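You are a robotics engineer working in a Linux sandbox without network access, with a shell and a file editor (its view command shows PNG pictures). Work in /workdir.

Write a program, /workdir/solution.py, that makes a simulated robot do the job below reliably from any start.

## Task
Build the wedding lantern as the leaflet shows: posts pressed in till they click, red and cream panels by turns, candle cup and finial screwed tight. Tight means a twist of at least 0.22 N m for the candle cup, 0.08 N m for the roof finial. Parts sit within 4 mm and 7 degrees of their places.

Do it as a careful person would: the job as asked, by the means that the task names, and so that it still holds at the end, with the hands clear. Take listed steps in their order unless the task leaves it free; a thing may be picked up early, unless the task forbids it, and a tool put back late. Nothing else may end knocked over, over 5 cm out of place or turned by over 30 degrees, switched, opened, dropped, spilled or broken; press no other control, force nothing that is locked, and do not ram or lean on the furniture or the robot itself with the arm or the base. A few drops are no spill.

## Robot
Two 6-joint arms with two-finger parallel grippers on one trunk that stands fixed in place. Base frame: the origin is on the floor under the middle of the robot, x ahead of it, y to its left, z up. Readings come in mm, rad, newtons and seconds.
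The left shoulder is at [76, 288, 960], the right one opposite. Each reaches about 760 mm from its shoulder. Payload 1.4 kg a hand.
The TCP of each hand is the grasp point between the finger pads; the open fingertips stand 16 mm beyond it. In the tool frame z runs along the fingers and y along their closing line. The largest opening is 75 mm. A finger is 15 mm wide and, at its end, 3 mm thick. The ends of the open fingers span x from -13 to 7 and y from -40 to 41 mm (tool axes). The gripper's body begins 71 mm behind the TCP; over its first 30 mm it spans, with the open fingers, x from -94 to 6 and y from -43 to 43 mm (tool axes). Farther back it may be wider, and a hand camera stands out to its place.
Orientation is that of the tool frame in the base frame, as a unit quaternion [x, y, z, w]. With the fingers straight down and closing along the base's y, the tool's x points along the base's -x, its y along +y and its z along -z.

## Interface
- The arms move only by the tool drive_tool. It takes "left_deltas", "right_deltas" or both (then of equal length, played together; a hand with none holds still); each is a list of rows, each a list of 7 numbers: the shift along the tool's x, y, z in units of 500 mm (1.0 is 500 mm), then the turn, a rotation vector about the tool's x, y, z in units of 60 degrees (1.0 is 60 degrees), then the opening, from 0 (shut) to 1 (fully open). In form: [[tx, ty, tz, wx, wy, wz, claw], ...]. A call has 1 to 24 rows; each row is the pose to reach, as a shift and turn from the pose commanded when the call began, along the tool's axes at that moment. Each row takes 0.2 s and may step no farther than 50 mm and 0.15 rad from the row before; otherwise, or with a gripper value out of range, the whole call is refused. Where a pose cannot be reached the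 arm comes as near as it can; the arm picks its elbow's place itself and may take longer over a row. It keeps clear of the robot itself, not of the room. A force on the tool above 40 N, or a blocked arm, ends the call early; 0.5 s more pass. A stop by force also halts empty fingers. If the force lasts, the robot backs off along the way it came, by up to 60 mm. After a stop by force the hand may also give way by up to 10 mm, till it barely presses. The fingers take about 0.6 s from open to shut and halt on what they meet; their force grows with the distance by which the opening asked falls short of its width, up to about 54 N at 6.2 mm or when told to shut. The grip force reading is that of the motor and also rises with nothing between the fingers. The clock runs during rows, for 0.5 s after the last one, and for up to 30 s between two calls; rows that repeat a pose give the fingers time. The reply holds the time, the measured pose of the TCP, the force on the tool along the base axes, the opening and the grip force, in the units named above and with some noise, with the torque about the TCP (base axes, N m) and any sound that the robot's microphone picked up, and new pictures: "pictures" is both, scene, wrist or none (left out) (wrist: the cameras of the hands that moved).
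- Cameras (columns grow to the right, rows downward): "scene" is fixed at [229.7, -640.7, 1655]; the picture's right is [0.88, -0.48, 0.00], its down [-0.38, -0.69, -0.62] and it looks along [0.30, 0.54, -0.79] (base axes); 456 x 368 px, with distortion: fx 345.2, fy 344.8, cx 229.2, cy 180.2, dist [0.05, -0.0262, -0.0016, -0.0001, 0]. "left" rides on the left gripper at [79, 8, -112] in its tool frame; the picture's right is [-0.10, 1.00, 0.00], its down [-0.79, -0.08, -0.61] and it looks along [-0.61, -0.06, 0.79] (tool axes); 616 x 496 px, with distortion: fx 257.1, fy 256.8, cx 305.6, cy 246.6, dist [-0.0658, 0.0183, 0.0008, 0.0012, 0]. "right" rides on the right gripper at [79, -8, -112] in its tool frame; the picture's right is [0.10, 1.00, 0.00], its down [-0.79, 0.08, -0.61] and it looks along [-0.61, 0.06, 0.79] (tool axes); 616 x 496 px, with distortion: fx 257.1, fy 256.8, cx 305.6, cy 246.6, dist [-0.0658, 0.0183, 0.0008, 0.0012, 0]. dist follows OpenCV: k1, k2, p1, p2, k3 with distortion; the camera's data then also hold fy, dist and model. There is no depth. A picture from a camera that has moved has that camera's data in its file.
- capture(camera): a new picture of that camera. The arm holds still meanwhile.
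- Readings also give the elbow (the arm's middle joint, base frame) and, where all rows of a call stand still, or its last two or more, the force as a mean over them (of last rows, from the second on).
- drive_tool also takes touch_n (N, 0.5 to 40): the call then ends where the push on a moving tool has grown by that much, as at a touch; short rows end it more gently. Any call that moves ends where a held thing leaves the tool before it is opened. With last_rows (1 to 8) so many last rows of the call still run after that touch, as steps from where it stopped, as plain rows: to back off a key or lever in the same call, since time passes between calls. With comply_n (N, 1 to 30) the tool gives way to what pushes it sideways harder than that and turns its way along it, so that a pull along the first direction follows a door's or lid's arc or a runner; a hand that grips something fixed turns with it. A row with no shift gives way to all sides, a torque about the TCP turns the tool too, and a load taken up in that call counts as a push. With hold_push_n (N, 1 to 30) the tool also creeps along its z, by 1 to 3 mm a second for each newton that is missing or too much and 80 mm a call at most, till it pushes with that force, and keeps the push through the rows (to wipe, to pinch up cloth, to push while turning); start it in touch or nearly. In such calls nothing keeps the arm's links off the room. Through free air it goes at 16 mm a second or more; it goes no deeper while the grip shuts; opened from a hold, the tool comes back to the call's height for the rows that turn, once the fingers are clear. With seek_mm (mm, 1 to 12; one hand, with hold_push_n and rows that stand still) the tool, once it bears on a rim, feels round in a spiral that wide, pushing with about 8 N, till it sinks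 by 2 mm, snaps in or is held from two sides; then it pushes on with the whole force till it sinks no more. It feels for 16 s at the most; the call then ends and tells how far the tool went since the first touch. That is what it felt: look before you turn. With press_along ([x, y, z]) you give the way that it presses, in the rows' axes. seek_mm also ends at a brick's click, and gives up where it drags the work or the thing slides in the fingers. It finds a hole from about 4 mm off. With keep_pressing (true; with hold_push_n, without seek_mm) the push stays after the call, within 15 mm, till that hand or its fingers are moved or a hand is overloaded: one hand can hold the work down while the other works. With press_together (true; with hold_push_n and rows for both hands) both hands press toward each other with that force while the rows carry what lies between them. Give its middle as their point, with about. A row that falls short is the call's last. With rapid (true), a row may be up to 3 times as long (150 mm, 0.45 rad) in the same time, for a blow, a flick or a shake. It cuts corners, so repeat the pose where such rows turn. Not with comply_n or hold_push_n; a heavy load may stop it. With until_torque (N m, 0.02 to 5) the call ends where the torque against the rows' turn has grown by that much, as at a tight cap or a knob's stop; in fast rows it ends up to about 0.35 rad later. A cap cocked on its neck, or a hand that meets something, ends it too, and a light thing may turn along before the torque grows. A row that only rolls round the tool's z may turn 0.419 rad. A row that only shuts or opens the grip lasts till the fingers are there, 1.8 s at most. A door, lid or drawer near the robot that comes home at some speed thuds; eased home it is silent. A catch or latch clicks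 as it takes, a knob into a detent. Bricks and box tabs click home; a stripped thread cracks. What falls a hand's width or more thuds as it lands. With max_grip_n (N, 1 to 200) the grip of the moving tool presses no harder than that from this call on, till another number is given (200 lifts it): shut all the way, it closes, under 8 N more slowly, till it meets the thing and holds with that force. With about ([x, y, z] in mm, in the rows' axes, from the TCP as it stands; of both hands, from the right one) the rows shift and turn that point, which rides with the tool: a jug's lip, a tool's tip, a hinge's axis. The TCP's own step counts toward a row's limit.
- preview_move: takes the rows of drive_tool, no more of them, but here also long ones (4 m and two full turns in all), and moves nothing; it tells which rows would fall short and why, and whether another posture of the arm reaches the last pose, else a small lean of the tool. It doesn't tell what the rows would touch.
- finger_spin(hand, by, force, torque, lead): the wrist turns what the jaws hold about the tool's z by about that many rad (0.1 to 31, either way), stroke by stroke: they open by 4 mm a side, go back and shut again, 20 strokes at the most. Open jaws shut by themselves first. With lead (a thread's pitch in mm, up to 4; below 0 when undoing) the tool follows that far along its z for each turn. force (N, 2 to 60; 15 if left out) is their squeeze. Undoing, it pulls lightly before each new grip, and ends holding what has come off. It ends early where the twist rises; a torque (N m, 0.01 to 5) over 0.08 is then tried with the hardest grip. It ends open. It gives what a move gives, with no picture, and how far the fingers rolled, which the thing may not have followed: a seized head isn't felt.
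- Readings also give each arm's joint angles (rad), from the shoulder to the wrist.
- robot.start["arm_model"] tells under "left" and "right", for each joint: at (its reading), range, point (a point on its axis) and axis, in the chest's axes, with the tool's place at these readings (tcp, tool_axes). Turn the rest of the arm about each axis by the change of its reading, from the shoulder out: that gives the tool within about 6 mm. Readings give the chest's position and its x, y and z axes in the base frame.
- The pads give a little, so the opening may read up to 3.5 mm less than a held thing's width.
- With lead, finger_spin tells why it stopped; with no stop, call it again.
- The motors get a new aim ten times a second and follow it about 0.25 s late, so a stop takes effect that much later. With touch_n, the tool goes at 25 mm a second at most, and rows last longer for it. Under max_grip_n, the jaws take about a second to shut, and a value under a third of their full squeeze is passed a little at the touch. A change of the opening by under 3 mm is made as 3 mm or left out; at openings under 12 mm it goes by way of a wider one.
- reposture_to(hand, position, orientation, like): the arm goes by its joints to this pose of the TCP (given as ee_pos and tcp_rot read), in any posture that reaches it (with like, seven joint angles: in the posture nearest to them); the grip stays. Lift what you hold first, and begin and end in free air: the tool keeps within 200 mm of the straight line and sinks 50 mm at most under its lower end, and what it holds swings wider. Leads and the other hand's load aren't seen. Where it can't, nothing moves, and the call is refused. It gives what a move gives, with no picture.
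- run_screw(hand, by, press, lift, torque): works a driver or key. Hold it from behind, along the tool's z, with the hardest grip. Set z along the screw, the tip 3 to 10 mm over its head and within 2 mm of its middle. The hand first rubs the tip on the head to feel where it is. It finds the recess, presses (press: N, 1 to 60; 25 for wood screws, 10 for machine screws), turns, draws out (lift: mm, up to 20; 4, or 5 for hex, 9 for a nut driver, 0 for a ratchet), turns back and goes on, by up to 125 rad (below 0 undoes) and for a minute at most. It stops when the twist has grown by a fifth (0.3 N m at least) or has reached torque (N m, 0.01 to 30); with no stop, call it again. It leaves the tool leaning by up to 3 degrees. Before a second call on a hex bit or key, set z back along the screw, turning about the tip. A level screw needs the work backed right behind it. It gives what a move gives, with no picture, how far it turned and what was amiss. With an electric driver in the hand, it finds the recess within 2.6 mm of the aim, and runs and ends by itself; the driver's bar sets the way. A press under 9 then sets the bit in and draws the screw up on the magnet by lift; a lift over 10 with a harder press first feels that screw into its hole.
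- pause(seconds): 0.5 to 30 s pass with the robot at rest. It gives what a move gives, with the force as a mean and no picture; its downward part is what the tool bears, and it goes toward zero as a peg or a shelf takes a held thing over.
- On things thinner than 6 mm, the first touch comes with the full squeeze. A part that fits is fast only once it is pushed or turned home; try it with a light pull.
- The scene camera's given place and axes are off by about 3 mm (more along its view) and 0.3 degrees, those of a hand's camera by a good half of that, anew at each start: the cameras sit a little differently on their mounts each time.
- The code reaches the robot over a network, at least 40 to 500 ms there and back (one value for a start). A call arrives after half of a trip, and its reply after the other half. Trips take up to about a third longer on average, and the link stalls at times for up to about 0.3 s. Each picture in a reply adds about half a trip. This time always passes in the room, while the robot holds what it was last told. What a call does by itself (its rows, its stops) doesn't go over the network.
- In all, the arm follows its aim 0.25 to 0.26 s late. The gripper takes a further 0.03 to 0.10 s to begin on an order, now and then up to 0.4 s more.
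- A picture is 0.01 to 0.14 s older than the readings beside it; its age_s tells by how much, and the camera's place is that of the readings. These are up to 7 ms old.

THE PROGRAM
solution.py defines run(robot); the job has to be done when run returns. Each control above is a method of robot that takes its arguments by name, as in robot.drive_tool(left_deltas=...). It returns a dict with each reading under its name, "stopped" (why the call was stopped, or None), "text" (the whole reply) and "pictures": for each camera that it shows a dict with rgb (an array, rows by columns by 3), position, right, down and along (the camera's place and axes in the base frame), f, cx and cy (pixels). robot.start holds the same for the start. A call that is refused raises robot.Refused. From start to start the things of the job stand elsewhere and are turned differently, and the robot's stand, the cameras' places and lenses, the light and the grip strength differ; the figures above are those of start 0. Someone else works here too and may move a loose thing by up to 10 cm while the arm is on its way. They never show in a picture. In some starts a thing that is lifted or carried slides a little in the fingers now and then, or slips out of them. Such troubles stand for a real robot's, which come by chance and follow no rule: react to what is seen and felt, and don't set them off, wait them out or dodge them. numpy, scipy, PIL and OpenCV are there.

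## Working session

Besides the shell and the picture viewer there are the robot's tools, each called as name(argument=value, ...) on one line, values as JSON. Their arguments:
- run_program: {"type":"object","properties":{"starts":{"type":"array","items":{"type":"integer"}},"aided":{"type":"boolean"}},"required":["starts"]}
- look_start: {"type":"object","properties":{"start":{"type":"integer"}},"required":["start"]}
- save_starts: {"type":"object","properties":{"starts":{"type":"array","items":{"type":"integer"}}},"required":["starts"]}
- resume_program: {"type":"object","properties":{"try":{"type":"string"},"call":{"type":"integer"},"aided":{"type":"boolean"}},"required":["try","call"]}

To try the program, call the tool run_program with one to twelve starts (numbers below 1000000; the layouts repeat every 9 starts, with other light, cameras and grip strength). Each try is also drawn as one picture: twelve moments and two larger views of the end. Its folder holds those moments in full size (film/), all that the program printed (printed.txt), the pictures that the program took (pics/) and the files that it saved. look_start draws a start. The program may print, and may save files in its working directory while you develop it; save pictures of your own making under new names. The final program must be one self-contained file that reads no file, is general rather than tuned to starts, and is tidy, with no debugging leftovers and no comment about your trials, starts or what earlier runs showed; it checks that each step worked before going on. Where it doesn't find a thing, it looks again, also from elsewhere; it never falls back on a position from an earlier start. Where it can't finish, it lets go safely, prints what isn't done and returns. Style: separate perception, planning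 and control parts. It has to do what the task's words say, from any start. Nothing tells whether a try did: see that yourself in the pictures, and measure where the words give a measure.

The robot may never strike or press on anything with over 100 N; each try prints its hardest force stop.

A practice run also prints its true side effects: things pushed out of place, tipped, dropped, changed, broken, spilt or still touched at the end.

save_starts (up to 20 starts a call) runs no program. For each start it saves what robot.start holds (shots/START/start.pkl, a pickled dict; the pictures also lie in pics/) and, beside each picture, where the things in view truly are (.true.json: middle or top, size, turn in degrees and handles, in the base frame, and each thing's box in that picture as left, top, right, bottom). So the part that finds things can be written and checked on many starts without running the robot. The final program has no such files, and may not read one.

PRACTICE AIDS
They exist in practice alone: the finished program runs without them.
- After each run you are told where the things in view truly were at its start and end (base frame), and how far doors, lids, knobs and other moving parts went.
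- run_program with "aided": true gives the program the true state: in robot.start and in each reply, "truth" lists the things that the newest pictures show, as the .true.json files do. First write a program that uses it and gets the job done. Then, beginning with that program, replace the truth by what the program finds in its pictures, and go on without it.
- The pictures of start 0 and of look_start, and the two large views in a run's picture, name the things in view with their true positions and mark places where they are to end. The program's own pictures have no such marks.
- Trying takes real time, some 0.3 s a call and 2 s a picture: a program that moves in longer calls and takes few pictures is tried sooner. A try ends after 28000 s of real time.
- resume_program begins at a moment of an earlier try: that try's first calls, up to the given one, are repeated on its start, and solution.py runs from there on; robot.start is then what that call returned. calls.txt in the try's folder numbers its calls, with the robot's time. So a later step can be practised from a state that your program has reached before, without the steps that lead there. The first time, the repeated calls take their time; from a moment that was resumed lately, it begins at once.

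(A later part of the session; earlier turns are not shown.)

```bash
cd /workdir; cat src/d_vision.py
```

```text
# ======================================================================================
# Perception: pictures
# ======================================================================================

# Brightness, red over green and green over blue, as logarithms against the table's colour:
# their means, then their spreads.
COLOURS = {
    "table": ((-0.08, 0.0, 0.0), (0.22, 0.04, 0.04)),
    "grey": ((-0.85, 0.17, 0.14), (0.25, 0.045, 0.045)),
    "dark wood": ((-0.90, 0.44, 0.18), (0.32, 0.085, 0.06)),
    "light wood": ((-0.25, 0.36, 0.45), (0.30, 0.06, 0.08)),
    "brass": ((-0.45, 0.42, 1.05), (0.40, 0.11, 0.25)),
    "red": ((-0.70, 1.00, 0.24), (0.35, 0.20, 0.14)),
    "white": ((-0.10, 0.23, 0.27), (0.25, 0.05, 0.05)),
}
CLEAR_MATCH = 0.72      # the share of a thing's edge points that a picture bears out where it is beyond doubt
PANEL_PROUD = 4.0       # a panel that shows higher than this is not in its slot


class View:
    """A picture with the belief about the camera that took it."""

    def __init__(self, world, name, picture):
        self.world, self.name, self.camera = world, name, world.cameras[name]
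        self.rgb = np.asarray(picture["rgb"], np.float32)
        self.focal = np.array([picture["f"], picture.get("fy", picture["f"])])
        self.centre = np.array([picture["cx"], picture["cy"]])
        self.distortion = np.array(picture.get("dist", np.zeros(5)), float)
        self.smooth = cv2.GaussianBlur(self.rgb, (0, 0), 0.7)
        self.linear = cv2.GaussianBlur((self.rgb / 255) ** 2.2, (0, 0), 0.7)

    def pixels(self, points):
        """Where points of the room fall in the picture; far outside it if behind the camera."""
        local = apply(inverse(self.camera.pose), points)
        depth = np.maximum(local[..., 2], 1e-3)
        x, y = np.clip(local[..., 0] / depth, -3, 3), np.clip(local[..., 1] / depth, -3, 3)
        k1, k2, p1, p2, _ = self.distortion
        square = np.minimum(x * x + y * y, 3)
        gain = 1 + k1 * square + k2 * square ** 2
        bent = np.stack([x * gain + 2 * p1 * x * y + p2 * (square + 2 * x * x),
                         y * gain + p1 * (square + 2 * y * y) + 2 * p2 * x * y], -1)
        return np.where(local[..., 2:] > 20, bent * self.focal + self.centre, -1e3)

    def inside(self, pixels, border=5):
        return ((pixels > border) & (pixels < np.array(self.rgb.shape[1::-1]) - 1 - border)).all(-1)

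    def scale(self, place):
        """Pixels per millimetre at a place."""
        return self.focal[0] / np.linalg.norm(place - self.camera.place)

    def unhidden(self, points, owner=None, ignored=()):
        """Which points lie in the picture and behind neither the robot nor a known part."""
        eye, seen = self.camera.place, self.inside(self.pixels(points))
        screens = [(thing.shape, thing.pose, (-0.15, 0.3) if thing is owner else (0.7, 2.5))
                   for thing in self.world.things if (thing.found or thing is owner) and thing not in ignored]
        for side, arm in self.world.arms.items():
            own = side == self.name
            screens += [(shape, where, (1.0 if own else 4.0, 2.5)) for shape, where in arm.bodies()[:1 if own else None]]
        for shape, where, slack in screens:
            if seen.any():
                back = inverse(where)
                seen[seen] = ~shape.hides(apply(back, eye), apply(back, points[seen]), *slack)
        return seen

    def edge_maps(self):
        """For twelve directions, how clear an edge with that normal each pixel shows."""
        blurred = cv2.GaussianBlur(self.smooth, (0, 0), 0.8)
        gx, gy = cv2.Sobel(blurred, -1, 1, 0, scale=1 / 8), cv2.Sobel(blurred, -1, 0, 1, scale=1 / 8)
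        xx, xy, yy = (gx * gx).sum(2), (gx * gy).sum(2), (gy * gy).sum(2)
        maps = []
        for angle in np.arange(12) * np.pi / 12:
            cos, sin = np.float32(np.cos(angle)), np.float32(np.sin(angle))
            along = np.maximum(xx * cos * cos + 2 * xy * cos * sin + yy * sin * sin, 0)
            clear = np.maximum(np.sqrt(along) - 1.5 * np.sqrt(np.maximum(xx + yy - along, 0)), 0)
            maps.append(cv2.GaussianBlur(clear / (clear + 4), (0, 0), 1.0))
        return np.pad(np.array(maps)[:, 1:-1, 1:-1], ((0, 0), (1, 1), (1, 1)), constant_values=0.15)

    def support(self, pixels, bins):
        """How many clear edges of these directions the picture has, for each set of pixels."""
        _, height, width = self.edge_maps.shape
        column = np.clip(pixels[..., 0] + 0.5, 0, width - 1).astype(np.int32)
        row = np.clip(pixels[..., 1] + 0.5, 0, height - 1).astype(np.int32)
        return self.edge_maps.ravel()[(bins * height + row) * width + column].sum(-1)

    def tones(self):
        """Each pixel's colour against that of the table, which is the bluest bright thing in view."""
        red, green, blue = np.moveaxis(np.log(self.smooth + 6), 2, 0)
        tones = np.stack([(red + green + blue) / 3, red - green, green - blue], -1)
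        blueness = (blue - red) * (blue > green + 0.04) * (tones[..., 0] > 4.3)
        bluish = tones[blueness > max(0.65 * np.percentile(blueness, 99), 0.12)]
        return tones - (np.median(bluish, axis=0) if len(bluish) > 500 else np.array([5.0, -0.14, -0.18]))

    def colour_maps(self):
        """For each colour, how well each pixel shows it, from 0 to 1."""
        return {name: 1 / (1 + ((((self.tones - mean) / size) ** 2).sum(-1) / 8) ** 2)
                for name, (mean, size) in COLOURS.items()}

    def colour_at(self, colour, points):
        pixels = self.pixels(points)
        inside = self.inside(pixels, 0)
        column, row = np.moveaxis(np.where(inside[..., None], np.round(pixels), 0).astype(int), -1, 0)
        return np.where(inside, self.colour_maps[colour][row, column], 0.3)

    def edges_near(self, pixels, normals, dark, reach):
        """The offsets and strengths of the three clearest edges across each of these pixels."""
        steps = np.arange(-reach - 1, reach + 1.01, 0.5)
        tangents = np.c_[-normals[:, 1], normals[:, 0]]
        grid = ((pixels + np.multiply.outer([-1, 0, 1], tangents))[:, :, None]
                + steps[:, None] * normals[:, None]).astype(np.float32).reshape(-1, len(steps), 2)

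        def slopes(image):
            profile = cv2.remap(image, grid, None, cv2.INTER_CUBIC, borderMode=cv2.BORDER_REPLICATE)
            profile = profile.reshape(3, len(pixels), len(steps), 3).mean(0)
            return profile[:, 2:] - profile[:, :-2]

        slope = slopes(self.smooth)
        contrast, light = np.linalg.norm(slope, axis=2), np.linalg.norm(slopes(self.linear), axis=2)
        before, at, after = light[:, :-2], light[:, 1:-1], light[:, 2:]
        peaks = (at >= after) & (at > before) & (dark[:, None] * slope[:, 1:-1, 0] <= 0)
        strengths = peaks * contrast[:, 1:-1]
        offsets = steps[2:-2] + 0.25 * (before - after) / np.minimum(before - 2 * at + after, -1e-9)
        best = np.argsort(-strengths, axis=1)[:, :3]
        return np.take_along_axis(offsets * peaks, best, 1), np.take_along_axis(strengths, best, 1)


class Outline:
    """The visible edge points of a thing in a view, and the picture's edges near them."""

    def __init__(self, view, thing):
        self.view, self.thing = view, thing
        rows = thing.shape.outline(apply(inverse(thing.pose), view.camera.place))
        rows = rows[view.unhidden(apply(thing.pose, rows[:, :3]), thing)]
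        self.points, self.ways, self.dark, self.faint = rows[:, :3], rows[:, 3:6], rows[:, 6], rows[:, 7] > 0
        self.aim()

    def __len__(self):
        return len(self.points)

    def project(self, change=np.eye(4)):
        return self.view.pixels(apply(self.thing.pose @ change, self.points))

    def aim(self):
        """Takes the pixels, normals and pixel motions per twist at the believed pose."""
        self.pixels = self.project()
        tangents = unit(self.view.pixels(apply(self.thing.pose, self.points + 0.3 * self.ways)) - self.pixels)
        self.normals = np.c_[tangents[:, 1], -tangents[:, 0]]
        changes = [pose(turn(axis * 1e-3)) for axis in np.eye(3)] + [level(*axis * 1e-3) for axis in np.eye(3)]
        self.motion = np.stack([(self.project(change) - self.pixels) * 1e3 for change in changes], -1)
        self.jacobian = np.einsum("ki,kij->kj", self.normals, self.motion)

    def bins(self):
        return np.round(np.arctan2(self.normals[:, 1], self.normals[:, 0]) * 12 / np.pi).astype(int) % 12

    def support(self, pixels):
        return self.view.support(pixels, self.bins())

    def search(self, reach):
        self.aim()
        self.offsets, self.strengths = self.view.edges_near(self.pixels, self.normals, self.dark, reach)

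    def misses(self):
        return self.offsets - ((self.project() - self.pixels) * self.normals).sum(1)[:, None]

    def equations(self, tolerance):
        """The normal equations for the thing's twist; edges beyond the tolerance hardly count."""
        misses = self.misses()
        weights = (np.minimum(self.strengths / 12, 1) ** 2) / (1 + (misses / tolerance) ** 2) ** 2
        best = weights.argmax(1)[:, None]
        miss, weight = np.take_along_axis(misses, best, 1)[:, 0], np.take_along_axis(weights, best, 1)[:, 0]
        weighted = self.jacobian.T * weight / 0.45 ** 2
        swelling = (self.jacobian[:, 3:] * self.points) @ self.thing.shape.thin
        weighted -= np.outer(weighted @ swelling, swelling * weight) / (swelling ** 2 @ weight + 30)
        return weighted @ self.jacobian, weighted @ miss

    def noise(self):
        """The covariance of a fit's own error; the size of a far thing tells its distance poorly."""
        ray = np.r_[0, 0, 0, apply(inverse(self.thing.pose), self.view.camera.place) - self.points.mean(0)]
        return np.diag(spread(0.12, 0.12, 0.12, 0.15) ** 2) + np.outer(ray, ray) * (ray @ ray) / 50_000 ** 2

    def agreement(self):
        """The share of the edge points that the picture bears out."""
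        met = ((np.abs(self.misses()) < 0.9) & (self.strengths > 3.5)).any(1)
        return met.sum() / max((met | ~self.faint).sum(), 1)


class EdgeFit:
    """An iterated Kalman update from outlines, which can be kept or undone."""

    def __init__(self, belief):
        self.belief, self.prior, self.step, self.last = belief, belief.means(), np.zeros(len(belief.covariance)), None

    def improve(self, outlines, tolerances):
        link = np.vstack([outline.thing.twist_against(outline.view.camera) for outline in outlines])
        noise = block_diag(*(outline.noise() for outline in outlines))
        for tolerance in tolerances:
            matrices, vectors = zip(*(outline.equations(tolerance) for outline in outlines))
            self.last = link, block_diag(*matrices), noise
            self.step = self.belief.gain(*self.last) @ (np.concatenate(vectors) + self.last[1] @ link @ self.step)
            self.belief.restore(self.prior)
            self.belief.shift(self.step)

    def keep(self):
        self.belief.sharpen(*self.last)

    def undo(self):
        self.belief.restore(self.prior)
        self.step[:] = 0


def colour_share(view, thing, instead=None):
    """How well the picture shows a thing's own colours, or another one instead, where it is believed."""
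    shares = []
    for colour, points in thing.shape.spots:
        if colour != "table":
            points = apply(thing.pose, points)
            shares += list(view.colour_at(instead or colour, points[view.unhidden(points, ignored=[thing])]))
    return np.mean(shares) if shares else 0.0


def stands_out(view, thing):
    """Whether a fitted thing shows clearly enough, by edges, colours and the table round it, to be no other."""
    outline = Outline(view, thing)
    if len(outline) < 28:
        return False
    outline.search(2)
    around = [apply(thing.pose, points) for colour, points in thing.shape.spots if colour == "table" and not thing.parent]
    bare = [share for points in around for share in view.colour_at("table", points[view.unhidden(points)])]
    return outline.agreement() > CLEAR_MATCH and colour_share(view, thing) > 0.6 and np.mean(bare or [1]) > 0.55


def match_coarsely(outlines):
    """Takes as edges the outlines' best match when moved as one, by sampling what the belief allows."""
    view, first = outlines[0].view, outlines[0].thing
    link = first.twist_against(view.camera)
    variances, root = np.linalg.eigh(link @ first.belief.covariance @ link.T)
    root *= np.sqrt(np.abs(variances))
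    motions = [outline.motion @ adjoint(inverse(outline.thing.pose) @ first.pose) @ root for outline in outlines]
    every = sum(map(len, outlines)) // 250 + 1
    motion = np.vstack(motions)[::every].astype(np.float32)
    pixels = np.vstack([outline.pixels for outline in outlines])[::every].astype(np.float32)
    bins = np.concatenate([outline.bins() for outline in outlines])[::every]
    _, sizes, ways = np.linalg.svd(motion.reshape(-1, 6) / np.sqrt(len(motion)), full_matrices=False)
    if np.linalg.norm(sizes) < 1:
        return False
    random = np.random.default_rng(0)
    count = int(np.clip(40 * np.prod(np.maximum(sizes, 1)), 1500, 30000))
    samples = np.r_[np.zeros((1, 6)), random.normal(size=(count, 6)) * np.where(sizes > 1, 1.5, 0.5)]
    for scatter in (1.6, 0.8, 0.4, 0):
        batches = np.array_split((samples @ ways).astype(np.float32), len(samples) // 500)
        moves = ((batch @ motion.reshape(-1, 6).T).reshape(len(batch), -1, 2) for batch in batches)
        scores = np.concatenate([view.support(pixels + move, bins) for move in moves]) * (1 - 0.008 * (samples ** 2).sum(1))
        best = samples[np.argsort(-scores)[:40]]
        samples = np.r_[best, np.repeat(best, 25, 0) + random.normal(size=(1000, 6)) * scatter / np.maximum(sizes, 1.5)]
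    for outline, own in zip(outlines, motions):
        outline.offsets = (own @ (best[0] @ ways) * outline.normals).sum(1)[:, None]
        outline.strengths = np.full_like(outline.offsets, 3.0)
    return True


def fit_edges(view, things):
    """Moves the belief to where the outlines best meet the picture's edges; gives the fit, the outlines and a score."""
    def visible():
        outlines = [Outline(view, thing) for thing in things]
        outlines = [outline for outline in outlines if len(outline) >= 10]
        return outlines if sum(map(len, outlines)) >= 14 else []

    fit, outlines = EdgeFit(view.world.belief), visible()
    if outlines and match_coarsely(outlines):
        fit.improve(outlines, (1e3, 1e3))
        outlines = visible()
    if not outlines:
        return fit, [], 0.0
    for reach, tolerances in ((4, (3, 2, 1.5)), (3, (1.5, 1, 0.8)), (2, (0.8,))):
        for outline in outlines:
            outline.search(reach)
        fit.improve(outlines, tolerances)
    return fit, outlines, np.average([outline.agreement() for outline in outlines], weights=list(map(len, outlines)))


def fit_freely(view, things):
    """As fit_edges, but allows for an arm that bends more than thought and for things moved on the table."""
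    belief, arm, root = view.world.belief, view.camera.parent, things[0].root
    expected = inverse(view.camera.pose) @ root.pose
    link = root.twist_against(view.camera)[3:5]
    doubt = link @ belief.covariance @ link.T + np.eye(2)
    fit, outlines, score = fit_edges(view, things)
    if arm not in (None, root.parent) and sum(map(len, outlines)) > 100 and score < CLEAR_MATCH:
        fitted, covariance = belief.means(), belief.covariance.copy()
        fit.undo()
        (root.parent or arm).allow_for_contact()
        wider = fit_edges(view, things)
        if wider[2] > max(score + 0.1, CLEAR_MATCH):
            fit, outlines, score = wider
        else:
            belief.restore(fitted)
            belief.covariance = covariance
    move = inverse(view.camera.pose @ expected) @ root.pose
    if not root.is_held and move[:2, 3] @ np.linalg.solve(doubt, move[:2, 3]) > 2.5 ** 2:
        fit.undo()
        if score > CLEAR_MATCH:
            root.mean = root.mean @ level(*move[:2, 3], 0, yaw_of(move))
            root.loosen(spread(0, 3 * bool(root.shape.period), 8, 0))
            fit, outlines, _ = fit_edges(view, things)
    return fit, outlines


def track(view, things):
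    """Fits things that stand on one another: True for the seen, False for the missed, None for the hidden."""
    fit, outlines = fit_freely(view, things)
    seen = dict.fromkeys(things)
    for outline in outlines:
        seen[outline.thing] = bool(outline.agreement() >= 0.5 and colour_share(view, outline.thing, "table") < 0.4)
    good = [outline for outline in outlines if seen[outline.thing]]
    if sum(map(len, good)) <= sum(map(len, outlines)) / 2:
        fit.undo()
        return {thing: verdict and False for thing, verdict in seen.items()}
    fit.improve(good, (0.7,))
    fit.keep()
    return seen


def best_match(views, thing, poses, costs):
    """Of many poses near the believed one, that which the pictures bear out best for its cost."""
    support, count = 0.0, 10
    for outline in (Outline(view, thing) for view in views):
        if len(outline):
            points = outline.points @ poses[:, :3, :3].transpose(0, 2, 1) + poses[:, None, :3, 3]
            support, count = support + outline.support(outline.view.pixels(points)), count + len(outline)
    return poses[np.argmax(support / count - costs)]


def follow_slip(views, thing):
    """Finds a held thing in the pictures, where it may have swung or slid between the pads."""
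    allow_for_slip(thing)
    with thing.belief.on_trial():
        fits = [fit_edges(view, [thing])[1:] for view in views]
    if any(outlines and score < 0.8 for outlines, score in fits):
        pads = thing.parent.pose @ level(*PAD)
        held = inverse(pads) @ thing.pose
        step = 0.8 / np.linalg.norm(apply(held, thing.shape.cloud), axis=1).max()
        swings = np.arange(-round(0.65 / step), round(0.65 / step) + 1) * step
        slides = box(range(-6, 7, 2), [0], range(-16, 7))
        poses = np.repeat([pads @ pose(turn(Y * swing)) @ held for swing in swings], len(slides), 0)
        poses[:, :3, 3] += np.tile(slides @ [np.cross(pads[:3, 1], Z), pads[:3, 1], Z], (len(swings), 1))
        costs = np.add.outer((swings / 0.25) ** 2, (slides[:, 0] / 3) ** 2 + (slides[:, 2] / 10) ** 2).ravel() / 70
        thing.mean = inverse(thing.parent.pose) @ best_match(views, thing, poses, costs)
        thing.loosen(np.array([0, 1.5 * step, 0, 1.2, 0, 1.0]), inverse(thing.mean) @ level(*PAD))
    return any([track(view, [thing])[thing] for view in views])


def follow_lean(views, panel):
    """Finds how a panel leans in its slot, and tells how much higher than believed it stands."""
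    changes = box(np.arange(-4, 4.1, 0.5) * DEG, (-1, 0, 1), np.arange(-1, 16, 0.5))
    poses = np.array([panel.pose @ pose(turn(Y * lean), (0, aside, up)) for lean, aside, up in changes])
    change = inverse(panel.pose) @ best_match(views, panel, poses, 0.03 * (changes[:, 2] > 2) + np.abs(changes[:, 0]) / 10)
    panel.mean = panel.mean @ pose(change[:3, :3], change[:3, 3] * (change[2, 3] > PANEL_PROUD))
    return change[2, 3]


def observe(view, first=(), skipped=()):
    """Updates the belief from all that a view shows, and tells for each thing whether it was seen."""
    world, groups, seen = view.world, {}, {}
    things = [thing for thing in world.known()
              if thing not in skipped and (view.name == "scene" or view.scale(thing.root.place) > 0.55)]
    things.sort(key=lambda thing: (thing not in first, -thing.root.shape.radius * view.scale(thing.root.place)))
    for thing in things:
        if not (thing is world.foot and world.deck.parent is thing):
            groups.setdefault(thing.root, []).append(thing)
    for group in groups.values():
        seen.update(track(view, group))
    return seen


def candidates(view, thing, around, reach):
    """The upright poses on the table at which a view best shows a thing's colours and edges."""
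    shape = thing.postures[0]
    step = np.clip(shape.radius / 10, 3, 9)
    xs, ys = (np.arange(around[axis] - reach[axis], around[axis] + reach[axis], step) for axis in (0, 1))
    places = np.stack(np.meshgrid(xs, ys, [TABLE_Z], indexing="ij"), -1).reshape(-1, 3)
    free = view.inside(view.pixels(places + shape.middle), 0)
    for other in view.world.known():
        if not other.rides_on(thing) and other.parent is None:
            local = apply(inverse(other.pose), places + Z * 3)
            for planes in other.shape.solids:
                free &= (local @ planes[:, :3].T + planes[:, 3]).max(1) > 0.4 * shape.radius
    scores, yaws = np.zeros(len(places)), np.zeros(len(places))
    for yaw in np.arange(0, shape.period, 5 * DEG) if shape.period > np.pi else [0.0]:
        own, table = [], []
        for colour, points in shape.spots:
            shares = view.colour_at(colour, places[free, None] + apply(level(yaw=yaw), points))
            (table if colour == "table" else own).append(shares)
        score = np.zeros(len(places))
        score[free] = np.hstack(own).mean(1) * (0.4 + 0.6 * np.hstack(table).mean(1))
        yaws, scores = np.where(score > scores, yaw, yaws), np.maximum(score, scores)
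    results = []
    while len(results) < 3 and scores.max() > 0.25:
        best = scores.argmax()
        results.append(level(*places[best], yaws[best]))
        scores[np.linalg.norm(places - places[best], axis=1) < shape.radius] = 0
    return results


def best_turns(view, thing, guess, step):
    """A pose turned in steps through the thing's period, the turns that best match the picture's edges first."""
    turns = [guess @ level(yaw=yaw) for yaw in np.arange(0, thing.shape.period or step, step)]
    with thing.belief.on_trial():
        return sorted(turns, key=lambda turned: -edge_support(view, thing, turned))


def best_posture(view, thing, guess):
    """The shape and the pose with which a thing that may have tipped over best fits the picture near a place."""
    best = 0.0, thing.postures[0], guess
    for thing.shape in thing.postures:
        for turned in best_turns(view, thing, guess, 15 * DEG)[:4]:
            with thing.belief.on_trial():
                thing.belief.covariance[:] = 0
                thing.put(None, turned, spread(0.1, 8 * bool(thing.shape.period), 6, 1))
                _, outlines, score = fit_edges(view, [thing])
                score = score + sum(outline.support(outline.project()) / len(outline) for outline in outlines)
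                score *= colour_share(view, thing) ** 0.5
                if score > best[0]:
                    best = score, thing.shape, level(*thing.place[:2], TABLE_Z, yaw_of(thing.pose))
    return best[1:]


def detect(view, thing, around=(620, 0), reach=(300, 620)):
    """Looks for a thing that stands somewhere on the table, or lies there after a mishap, and takes it into the belief."""
    for guess in candidates(view, thing, around, reach):
        if thing.haunts and len(thing.postures) > 1:
            thing.shape, guess = best_posture(view, thing, guess)
        elif thing.shape.period < np.pi:
            guess = best_turns(view, thing, guess, 4 * DEG)[0]
        if confirm(view, [thing], None, guess, spread(0.1, 3 * bool(thing.shape.period), 8, 0.2)):
            return True
    thing.shape = thing.postures[0]
    return False


def recognise(view, thing):
    """Looks for a thing, with all that stands on it, in its seats and round its last place on the table."""
    group = sorted(view.world.load_of(thing), key=lambda rider: rider is not thing)
    guesses = [(parent, mean, spread(1, 1, 1, 1)) for parent, mean in thing.haunts.items() if parent]
    if None in thing.haunts:
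        guesses += [(None, thing.haunts[None] @ level(yaw=yaw * DEG), spread(0.1, 2.5, 25 if yaw else 45, 0.2))
                    for yaw in (0, -8, 8, -16, 16, -24, 24, -32)]
    return any(confirm(view, group, *guess) for guess in guesses)


def confirm(view, things, parent, mean, deviations):
    """Takes the first of these things into the belief if a view shows it, or the others on it, near a pose."""
    world, thing = view.world, things[0]
    before = world.belief.means(), world.belief.covariance.copy(), thing.parent
    thing.put(parent, mean, deviations)
    if parent is None:
        world.belief.covariance = carry_along(thing, adjoint(inverse(mean)) @ view.camera.twist(), view.camera.place)
    world.mark(thing, True)
    clear = [stands_out(view, other) for other, seen in track(view, things).items() if seen]
    world.mark(thing, 3 * sum(clear) > len(clear))
    if not thing.found:
        world.belief.restore(before[0])
        world.belief.covariance, thing.parent = before[1:]
    return thing.found


def carry_along(thing, camera_twist, eye):
    """The covariance in which a thing placed by one view slides on the table as that view errs."""
    ray = apply(inverse(thing.pose), eye)
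    change = np.eye(len(thing.belief.covariance))
    change[thing.slots[3:5]] += camera_twist[3:5] - np.outer(ray[:2] / ray[2], camera_twist[5])
    return change @ thing.belief.covariance @ change.T


def edge_support(view, thing, where):
    """How well the picture's edges match the thing near a pose, allowing for a small shift."""
    thing.mean = where
    outline = Outline(view, thing)
    if not len(outline):
        return 0.0
    shifts = box(range(-4, 5), range(-4, 5), [0])[:, None, :2] * max(1.0, 2 * view.scale(thing.place))
    return outline.support(outline.pixels + shifts).max() / len(outline)


class Table:
    """The table top as the scene camera shows it; its near edge runs on straight where it is hidden."""

    def __init__(self, view):
        xs, ys = np.arange(250, 1000, 5), np.arange(-700, 700, 5)
        places = box(xs, ys, [TABLE_Z])
        bare = (view.colour_at("table", places) > 0.5).reshape(len(xs), len(ys)).astype(np.uint8)
        _, labels, stats, _ = cv2.connectedComponentsWithStats(cv2.morphologyEx(bare, cv2.MORPH_OPEN, np.ones((3, 3))))
        top = places[(labels == 1 + stats[1:, cv2.CC_STAT_AREA].argmax()).ravel(), :2]
        edges = ConvexHull(top).equations
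        is_near = edges[:, 0] < -0.8
        shown = (top @ edges[:, :2].T + edges[:, 2] > -6).sum(0) * is_near
        self.edges = edges[~is_near | (shown == shown.max())]
        self.places = places[self.margin(places) > 20]

    def margin(self, places):
        """How far places lie inside the table's edge."""
        return -(places[..., :2] @ self.edges[:, :2].T + self.edges[:, 2]).max(-1)
```

```bash
cd /workdir/dev; cat t46.py; cat x.py; cat mock2.py | head -80; ls ../runs | tail -30 | tr '\n' ' '; df -h /workdir | tail -1
```

```text
from util import *
import sys
def scores(v,t,g):
    o=[]; P=t.postures
    for s in P:
        t.postures=[s]; t.shape,p=best_posture(v,t,g)
        with t.belief.on_trial():
            t.belief.covariance[:]=0; t.put(None,p,spread(.1,2*bool(s.period),2,1)); _,ol,a=fit_edges(v,[t]); o.append('%.2f/%.2f/%.2f'%(a,sum(x.support(x.project())/len(x) for x in ol),colour_share(v,t)))
    t.postures=P; return ' '.join(o)
for a in sys.argv[2:]:
    run,ns=a.split('#'); L=load(run); w=L['w']; t=getattr(w,sys.argv[1])
    for n in map(int,ns.split(',')):
        v=at(L,n,False); last=t.place; w.lose(t); c=candidates(v,t,last,(160,160)); s=scores(v,t,c[0]) if c else ''; t0=time.time()
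        r=detect(v,t,last,(160,160)); print(run,n,v.name,r,t.postures.index(t.shape),t.place.round()[:2],round(yaw_of(t.pose)/DEG),'%.1fs sc%.1f'%(time.time()-t0,v.scale(t.place)),s)
def script(robot):
    b = begin(robot); w = b.world
    b.ATTEMPTS = 12
    go(b)
    b.ATTEMPTS = 6; print('STEP end')
    b.let_go()
from mock import *
patch(False)
sol.print=lambda *a:print('    !',*a)
Builder.ATTEMPTS=6
for i in map(int,sys.argv[1:]):
    b=make(i); w=b.world; rg=np.random.default_rng(i+1000); moved=set(); pk=b.pick; log=[]
    def pick(thing,how,goal,sides=SIDES):
        if thing.parent is None and thing not in moved:
            moved.add(thing)
            if rg.random()<.6:
                for _ in range(50):
                    p=thing.place+turn(Z*rg.uniform(0,6.3))@X*rg.uniform(30,100); r=np.linalg.norm(thing.shape.cloud[:,:2],axis=1).max()
                    if b.table.margin(p)>r and gaps(p[None],[t for t in w.known() if t is not thing and (t.parent is None or t is w.deck)])[0]>r+12 and min(a.reach(p) for a in w.arms.values())<700:
                        thing.mean=shifted(thing.mean,p-thing.place); log.append((thing.name,p[:2].round().tolist())); raise Stuck('moved')
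        new=not thing.is_held; h=pk(thing,how,goal,sides)
        if new and rg.random()<.15 and (thing,1) not in moved:
            moved.add((thing,1)); a=rg.uniform(-15,15); SW[thing]=a; log.append((thing.name,round(a)))
        return h
    SW={}
    def slip(v,t):
        if t in SW: t.mean=level(*PAD)@pose(turn(Y*SW.pop(t)*DEG))@level(*-PAD)@t.mean
        return True
    sol.follow_slip=slip; sol.print=lambda *a:'moved' in a[0] or print('    !',*a,log[-1:])
    b.pick=pick; print(i,end=''); play(b)
030_start57 030_start58 030_start59 030_start60 030_start61 030_start62 031_start63 031_start64 031_start65 031_start66 031_start67 031_start68 031_start69 031_start70 031_start71 031_start72 031_start73 031_start74 032_start65 032_start71 032_start72 032_start75 032_start76 032_start77 032_start78 032_start79 032_start80 032_start81 032_start82 032_start83 /dev/vda        252G   25G   57G  31% /
```

```bash
cd /workdir/dev; cat build.py; cat harness.py; cat util.py | head -70; cat z.py
```

```text
import glob,sys,os
def source(): return ''.join(open(f).read() for f in sorted(glob.glob('/workdir/src/*.py'))).rstrip()+'\n'
if __name__=='__main__':
    s=source(); open('/workdir/dev/sol.py','w').write(s)
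    if len(sys.argv)>1:
        if sys.argv[1]!='final': s='import os; os.environ["OMP_NUM_THREADS"] = os.environ["OPENBLAS_NUM_THREADS"] = "1"; '+s+''.join('\n\n'+open('/workdir/dev/'+f+'.py').read() for f in sys.argv[1:])
        open('/workdir/solution.py','w').write(s)
# ---------------------------------------------------------------- development harness
import pickle, time, os, glob, traceback, re as _re
np.set_printoptions(precision=1, suppress=True, linewidth=200)
import builtins
cv2.setNumThreads(1)
_LOG = open('log.txt', 'w')
def print(*a): builtins.print(*a, file=_LOG, flush=True)
class Rec:
    def __init__(s, robot): s.r = robot; s.start = robot.start; s.Refused = robot.Refused; s.n = 0; s.calls = []; s.truth = {}; s.verbose = False
    def __getattr__(s, k):
        f = getattr(s.r, k)
        def g(**a):
            r = f(**a); s.n += 1; s.last = r
            s.calls.append((k, a, {x: y for x, y in r.items() if x != 'pictures'}))
            extra = [l for l in r['text'].split('\n') if not _re.match(r'(time_s|left_|right_|chest|left joints|right joints|stops so far|stopped in row)', l)]
            if (extra and k != 'capture') or r['stopped']: print('   #%d' % s.n, k, r['stopped'], extra)
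            return r
        return g
LOOKS = []
def snapshot(w):
    fr = w.belief.frames
    return dict(P=w.belief.covariance.astype(np.float64).copy(), means=w.belief.means(), parents=[fr.index(f.parent) if f.parent else None for f in fr],
                found=[t.found for t in w.things], arms={k: (a.reading, a.angles, a.width) for k, a in w.arms.items()})
def restore(w, s):
    fr = w.belief.frames
    if len(s['P']) != len(w.belief.covariance):
        keep = np.concatenate([f.slots[:len(m)] if m.ndim == 1 else f.slots for f, m in zip(fr, s['means'])]); w.belief.covariance[np.ix_(keep, keep)] = s['P']
        w.belief.restore([np.r_[m, f.mean[len(m):]] if m.ndim == 1 else m for f, m in zip(fr, s['means'])])
    else: w.belief.covariance = s['P'].copy(); w.belief.restore(s['means'])
    for f, p in zip(fr, s['parents']): f.parent = None if p is None else fr[p]
    for t, f in zip(w.things, s['found']): t.found = f
    for k, a in w.arms.items(): a.reading, a.angles, a.width = s['arms'][k]; a.motor = a.angles[0]; a.cached = None, None
def rel(T): return '[%.1f %.1f %.1f | %.1f %.1f %.1f]' % (*T[:3, 3], *(turn_vector(T) / DEG))
_observe, _view = observe, Hand.view
def _v(self, camera=None):
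    v = _view(self, camera); name = v.name; r = REC.last; v.n = REC.n
    flush(); LOOKS.append(dict(n=REC.n, name=name, pic=r['pictures'][name], snap=snapshot(self.world), truth=r.get('truth'))); return v
Hand.view = _v
def observe(view, first=(), skipped=()):
    t0 = time.process_time(); before = {t: inverse(view.camera.pose) @ t.pose for t in first}
    snap = snapshot(view.world); seen = _observe(view, first, skipped); o = ''
    for t in first:
        ol = Outline(view, t)
        if len(ol): ol.search(2)
        d = (inverse(view.camera.pose) @ t.pose - before[t])[:3, 3]
        o += ' %s %s n%d a%.2f d%s' % (t.name, seen.get(t), len(ol), ol.agreement() if len(ol) else 0, view.camera.pose[:3, :3] @ d)
    print('  look #%d %s%s seen %d missed %s %.1fs' % (getattr(view, 'n', 0), view.name, o, sum(x is True for x in seen.values()), [t.name for t, x in seen.items() if x is False], time.process_time() - t0))
    for l in LOOKS:
        if l['n'] == getattr(view, 'n', 0): l['first'] = [t.name for t in first]; l['skipped'] = [t.name for t in skipped]; l['after'] = view.world.belief.means(); l['snap'] = snap
    return seen
def checkpoint(b, name):
    print('== checkpoint', name, 'call', REC.n, 't', b.hands['left'].reply['time_s'], b.hands['right'].reply['time_s'])
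    pickle.dump(dict(snap=snapshot(b.world), hands={k: (h.aim, h.trim, h.opening) for k, h in b.hands.items()}, n=REC.n, extra={k: (v.__dict__ if k == 'table' and v else v) for k, v in b.__dict__.items() if k not in ('robot', 'world', 'hands', 'eyes', 'watcher', 'refusals', 'handlings', 'misholds')}, start=START), open('cp_%s.pkl' % name, 'wb'))
def begin(robot, resume=None):
    global REC, START
    REC = Rec(robot); START = robot.start; LOOKS.clear()
    if resume:
        c = pickle.load(open(glob.glob('/workdir/runs/%03d_*/cp_%s.pkl' % resume)[0], 'rb')); START = REC.start = c['start']; REC.n = c['n']; REC.last = robot.start
    b = Builder(REC)
    if resume:
        restore(b.world, c['snap']); b.__dict__.update({k: v for k, v in c['extra'].items() if k != 'table'})
        for k, h in b.hands.items(): h.aim, h.trim, h.opening = c['hands'][k]; h.reply = robot.start; h.aim_is_sure = True
    return b
def flush(keep=2):
    os.makedirs('looks', exist_ok=True)
    while len(LOOKS) > keep:
        l = LOOKS.pop(0); l['snap']['P'] = l['snap']['P'].astype(np.float32); l['pic'] = dict(l['pic'], rgb=cv2.imencode('.png', np.asarray(l['pic']['rgb'], np.uint8))[1])
        pickle.dump(l, open('looks/%04d.pkl' % l['n'], 'wb'))
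def finish():
    flush(0); pickle.dump(dict(start=START, calls=REC.calls), open('log.pkl', 'wb'))
def run(robot):
    try: script(robot)
    except Exception: print(traceback.format_exc()); builtins.print(traceback.format_exc()[-600:])
    finish()
def tr(h, *names): return [(t['name'], t['centre'], t['yaw'], t['tilt']) for t in h.reply.get('truth', []) if any(n in t['name'] for n in names)]
def go(b, first=None, last=None):
    steps = b.steps(); names = [n for n, _ in steps]
    for k in range(names.index(first) if first else 0, names.index(last) + 1 if last else len(steps)):
        print('STEP', names[k]); t0 = time.process_time()
        if not b.attempt(*steps[k]): print('FAILED', names[k]); builtins.print('FAILED', names[k]); return False
        checkpoint(b, 's%d' % k); print('   cpu %.1f' % (time.process_time() - t0), time.strftime('%H:%M:%S'))
    return True
import sys as _sys
def _wrap(owner, name, after):
    f = owner[name] if isinstance(owner, dict) else getattr(owner, name)
    def g(*a, **k):
        r = f(*a, **k); after(r, _sys._getframe(1).f_locals, *a); return r
    owner.__setitem__(name, g) if isinstance(owner, dict) else setattr(owner, name, g)
_wrap(Hand, 'miss', lambda r, l, h, *a: print("     miss %.2f" % r, rel(inverse(l['base'].pose @ l['target']) @ l['thing'].pose), "slack %.2f" % (h.arm.mean[25] / DEG)))
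_wrap(Builder, 'offset_in_contact', lambda r, l, b, h, *a: print("     offset", rel(r), h.force()))
_wrap(globals(), 'follow_slip', lambda r, l, v, t: print("     held", r, rel(t.mean), t.parent.width))
_wrap(globals(), 'best_match', lambda r, l, v, t, *a: print("     match", rel(inverse(t.pose) @ r)))
_wrap(globals(), 'follow_lean', lambda r, l, v, t: print("     placed", r, rel(inverse(l['where']) @ t.mean)))
_wrap(globals(), 'plan_stroke', lambda r, l, *a: print("   stroke", r[0], round((r[1] - r[2]) / DEG), round(r[3] / DEG)))
_wrap(globals(), 'confirm', lambda r, l, v, ts, p, m, d: r and print("   confirmed", ts[0].name, p and p.name, rel(ts[0].mean)))
_wrap(Hand, 'twist', lambda r, l, h: print("      twist %.2f" % r, h.reply[f"{h.side}_moment"], h.force()))
_wrap(Hand, 'look', lambda r, l, h, *a: 'heights' in l and print("   height %.2f" % (inverse(l['seat']) @ l['thing'].mean)[2, 3], rel(l['base'].pose)))
_wrap(Hand, 'set_opening', lambda r, l, h, o, *a: o == 0 and print("   width", r, '#%d' % REC.n))
from sol import *
import sol,pickle,json,time
np.set_printoptions(precision=2, suppress=True, linewidth=200)
def shot(i):
    s=pickle.load(open(f'/workdir/shots/{i}/start.pkl','rb')); tr={}
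    for c in('scene','left','right'):
        for t in json.load(open(f'/workdir/shots/{i}/pics/000_{c}.true.json'))['things']: tr[(t['name'],tuple(t['centre']))]=t
    return s,list(tr.values())
NAMES={'lantern deck':'deck','lantern roof':'roof','lantern crown':'crown','candle cup':'cup','battery candle':'candle'}
def truth_poses(tr):
    o={NAMES[t['name']]:level(*t['centre'][:2],740,t['yaw']*DEG) for t in tr if t['name'] in NAMES}
    P=[t for t in tr if t['name']=='wedding panel']
    if len(P)==3: o['rack']=level(*np.mean([t['centre'][:2] for t in P],0),740,P[0]['yaw']*DEG)@level(81,27)
    return o
def overlay(v,things=None,scale=2,crop=None,gamma=.8):
    im=(255*(np.clip(v.rgb[...,::-1],0,255)/255.)**gamma).astype(np.uint8); im=cv2.resize(im,None,fx=scale,fy=scale,interpolation=cv2.INTER_CUBIC); al=[]
    for t in things or v.world.known():
        o=Outline(v,t)
        if not len(o): continue
        o.search(2); ok=((np.abs(o.misses())<.8)&(o.strengths>3.5)).any(1); al.append(o.pixels)
        for p,k in zip(o.pixels,ok): cv2.circle(im,tuple(np.round(((p+.5)*scale-.5)*16).astype(int).tolist()),14,(0,255,0) if k else (255,0,255),-1,cv2.LINE_AA,4)
    if crop is not None and al:
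        al=np.vstack(al); a=np.maximum((al.min(0)-crop)*scale,0).astype(int); b=((al.max(0)+crop)*scale).astype(int); im=im[a[1]:b[1],a[0]:b[0]]
    return im if v.name=='scene' else im[::-1,::-1].copy()
def grid(ims,cols=3,out='a'):
    h=max(i.shape[0] for i in ims); w=max(i.shape[1] for i in ims)
    ims=[np.pad(i,((0,h-i.shape[0]),(0,w-i.shape[1]),(0,0))) for i in ims]
    while len(ims)%cols: ims.append(np.zeros_like(ims[0]))
    cv2.imwrite(f'/workdir/view/{out}.png',np.vstack([np.hstack(ims[i:i+cols]) for i in range(0,len(ims),cols)]))
FOOT=[(599,-68),(618,-72),(567,-82),(572,-97),(569,-97),(606,-150),(603,-55),(585,-45),(583,10)]
FIN=[(506,-158),(492,-100),(423,-119),(506,-190),(440,-129),(483,-169),(550,-177),(438,-85),(560,-101)]
def layout(i):
    s,tr=shot(i); w=World(s); tp=truth_poses(tr); tp['foot']=level(*FOOT[i%9],740); tp['finial']=level(*FIN[i%9],740)
    for n,T in tp.items(): getattr(w,n).put(None,T,np.zeros(6))
    for t in w.things: t.found=True
    for a in w.arms.values(): a.mean[:6]=np.array([0,-1.5,.5,3.4,0,0])*DEG; a.mean[18]=13
    return w
def hp(side,T):
    y=T[:3,1]; h=np.arctan2(-y[0],y[1]); return 'h%+.0f p%.0f'%(wrap(h-bearing(side,T[:3,3]))/DEG, np.arctan2(T[:3,2]@[np.cos(h),np.sin(h),0],-T[2,2])/DEG)
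import glob
_h=open('/workdir/dev/harness.py').read(); exec(_h[_h.index('def snapshot'):_h.index('_observe, _view')])
class Lazy:
    def __init__(s,d): s.d=d
    def __iter__(s): return iter(sorted(int(f[-8:-4]) for f in glob.glob(s.d+'/looks/*.pkl')))
    def __getitem__(s,n):
        l=pickle.load(open(s.d+'/looks/%04d.pkl'%n,'rb')); l['pic']['rgb']=cv2.imdecode(l['pic']['rgb'],1); return l
def load(run):
    d=glob.glob('/workdir/runs/%03d_*'%run) if isinstance(run,int) else glob.glob('/workdir/runs/%03d_start%s'%(int(run.split('.')[0]),run.split('.')[1] if '.' in run else '*'))
    L=pickle.load(open((glob.glob(d[0]+'/log.pkl')+glob.glob(d[0]+'/cp_*.pkl'))[0],'rb')); L['w']=World(L['start']); L['by']={l['n']:l for l in L['looks']} if 'looks' in L else Lazy(d[0]); L['dir']=d[0]; return L
def at(L,n,redo=True):
    l=L['by'][n]; w=L['w']; restore(w,l['snap']); w.belief.covariance=w.belief.covariance.astype(float); v=View(w,l['name'],l['pic'])
    v.first=[t for nm in l.get('first',[]) for t in w.things if t.name==nm]
    if redo: v.seen=observe(v,v.first)
    elif 'after' in l: w.belief.restore([np.r_[m, f.mean[len(m):]] if m.ndim == 1 else m for f, m in zip(w.belief.frames, l['after'])])
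    return v
def label(im,s): cv2.putText(im,str(s),(3,14),0,.5,(0,255,255),1); return im
def rect(v,T,w,z0,z1,s=8,step=5,g=.6):
    e=apply(inverse(T),v.camera.place); d=unit(np.r_[-e[:2],0]); e=np.cross(d,Z)
    a=np.arange(-w,w,1/s); z=np.arange(z1,z0,-1/s); P=apply(T,a[None,:,None]*e+z[:,None,None]*Z)
    im=cv2.remap(v.rgb,v.pixels(P).astype(np.float32),None,cv2.INTER_CUBIC)[...,::-1]; im=(255*(np.clip(im,0,255)/255.)**g).astype(np.uint8).copy()
    for k in range(int(np.ceil(z0/step)*step),int(z1),step):
        y=int((z1-k)*s); cv2.line(im,(0,y),(10,y),(0,255,255)); cv2.putText(im,str(k),(12,y+4),0,.35,(0,0,255))
    for k in range(-int(w/step)*step,int(w),step):
        x=int((k+w)*s); cv2.line(im,(x,im.shape[0]-10),(x,im.shape[0]),(0,255,255)); cv2.line(im,(x,0),(x,8),(0,255,255))
    return im
def script(robot):
    b = begin(robot); w = b.world
    rng = np.random.default_rng(int(np.asarray(robot.start['pictures']['scene']['rgb']).sum()) % 100000)
    def inject(owner, name, p, fault):
        f = getattr(owner, name)
        def g(*a, **k):
            if b.failures < 3 and rng.random() < p:
                print('   INJECT', name, '#%d' % REC.n, _sys._getframe(1).f_code.co_name, _sys._getframe(2).f_code.co_name, _sys._getframe(3).f_code.co_name); return fault(f, *a, **k)
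            return f(*a, **k)
        setattr(owner, name, g)
    def halt(f, h, aims, openings=None, **k):
        if len(aims) < 2: return f(h, aims, openings, **k)
        f(h, aims[:rng.integers(1, len(aims) + 1)], openings, **k)
        h.aim, h.trim, h.aim_is_sure = h.aim, np.eye(4), False
        raise Halted('injected halt')
    inject(Builder, 'look', 0.02, lambda f, *a: (f(*a), set())[1])
    inject(Builder, 'check', 0.06, lambda f, s, h, t: (f(s, h, t), s.give_up(t if rng.random() < 0.5 else t.root)))
    inject(Builder, 'release', 0.08, lambda f, s, h, t, *a: (f(s, h, t, *a), t.clicked or s.give_up(t)))
    inject(Hand, 'drive', 0.012, halt)
    b.ATTEMPTS = 12
    go(b)
    b.ATTEMPTS = 6; print('STEP end')
    b.let_go()
```

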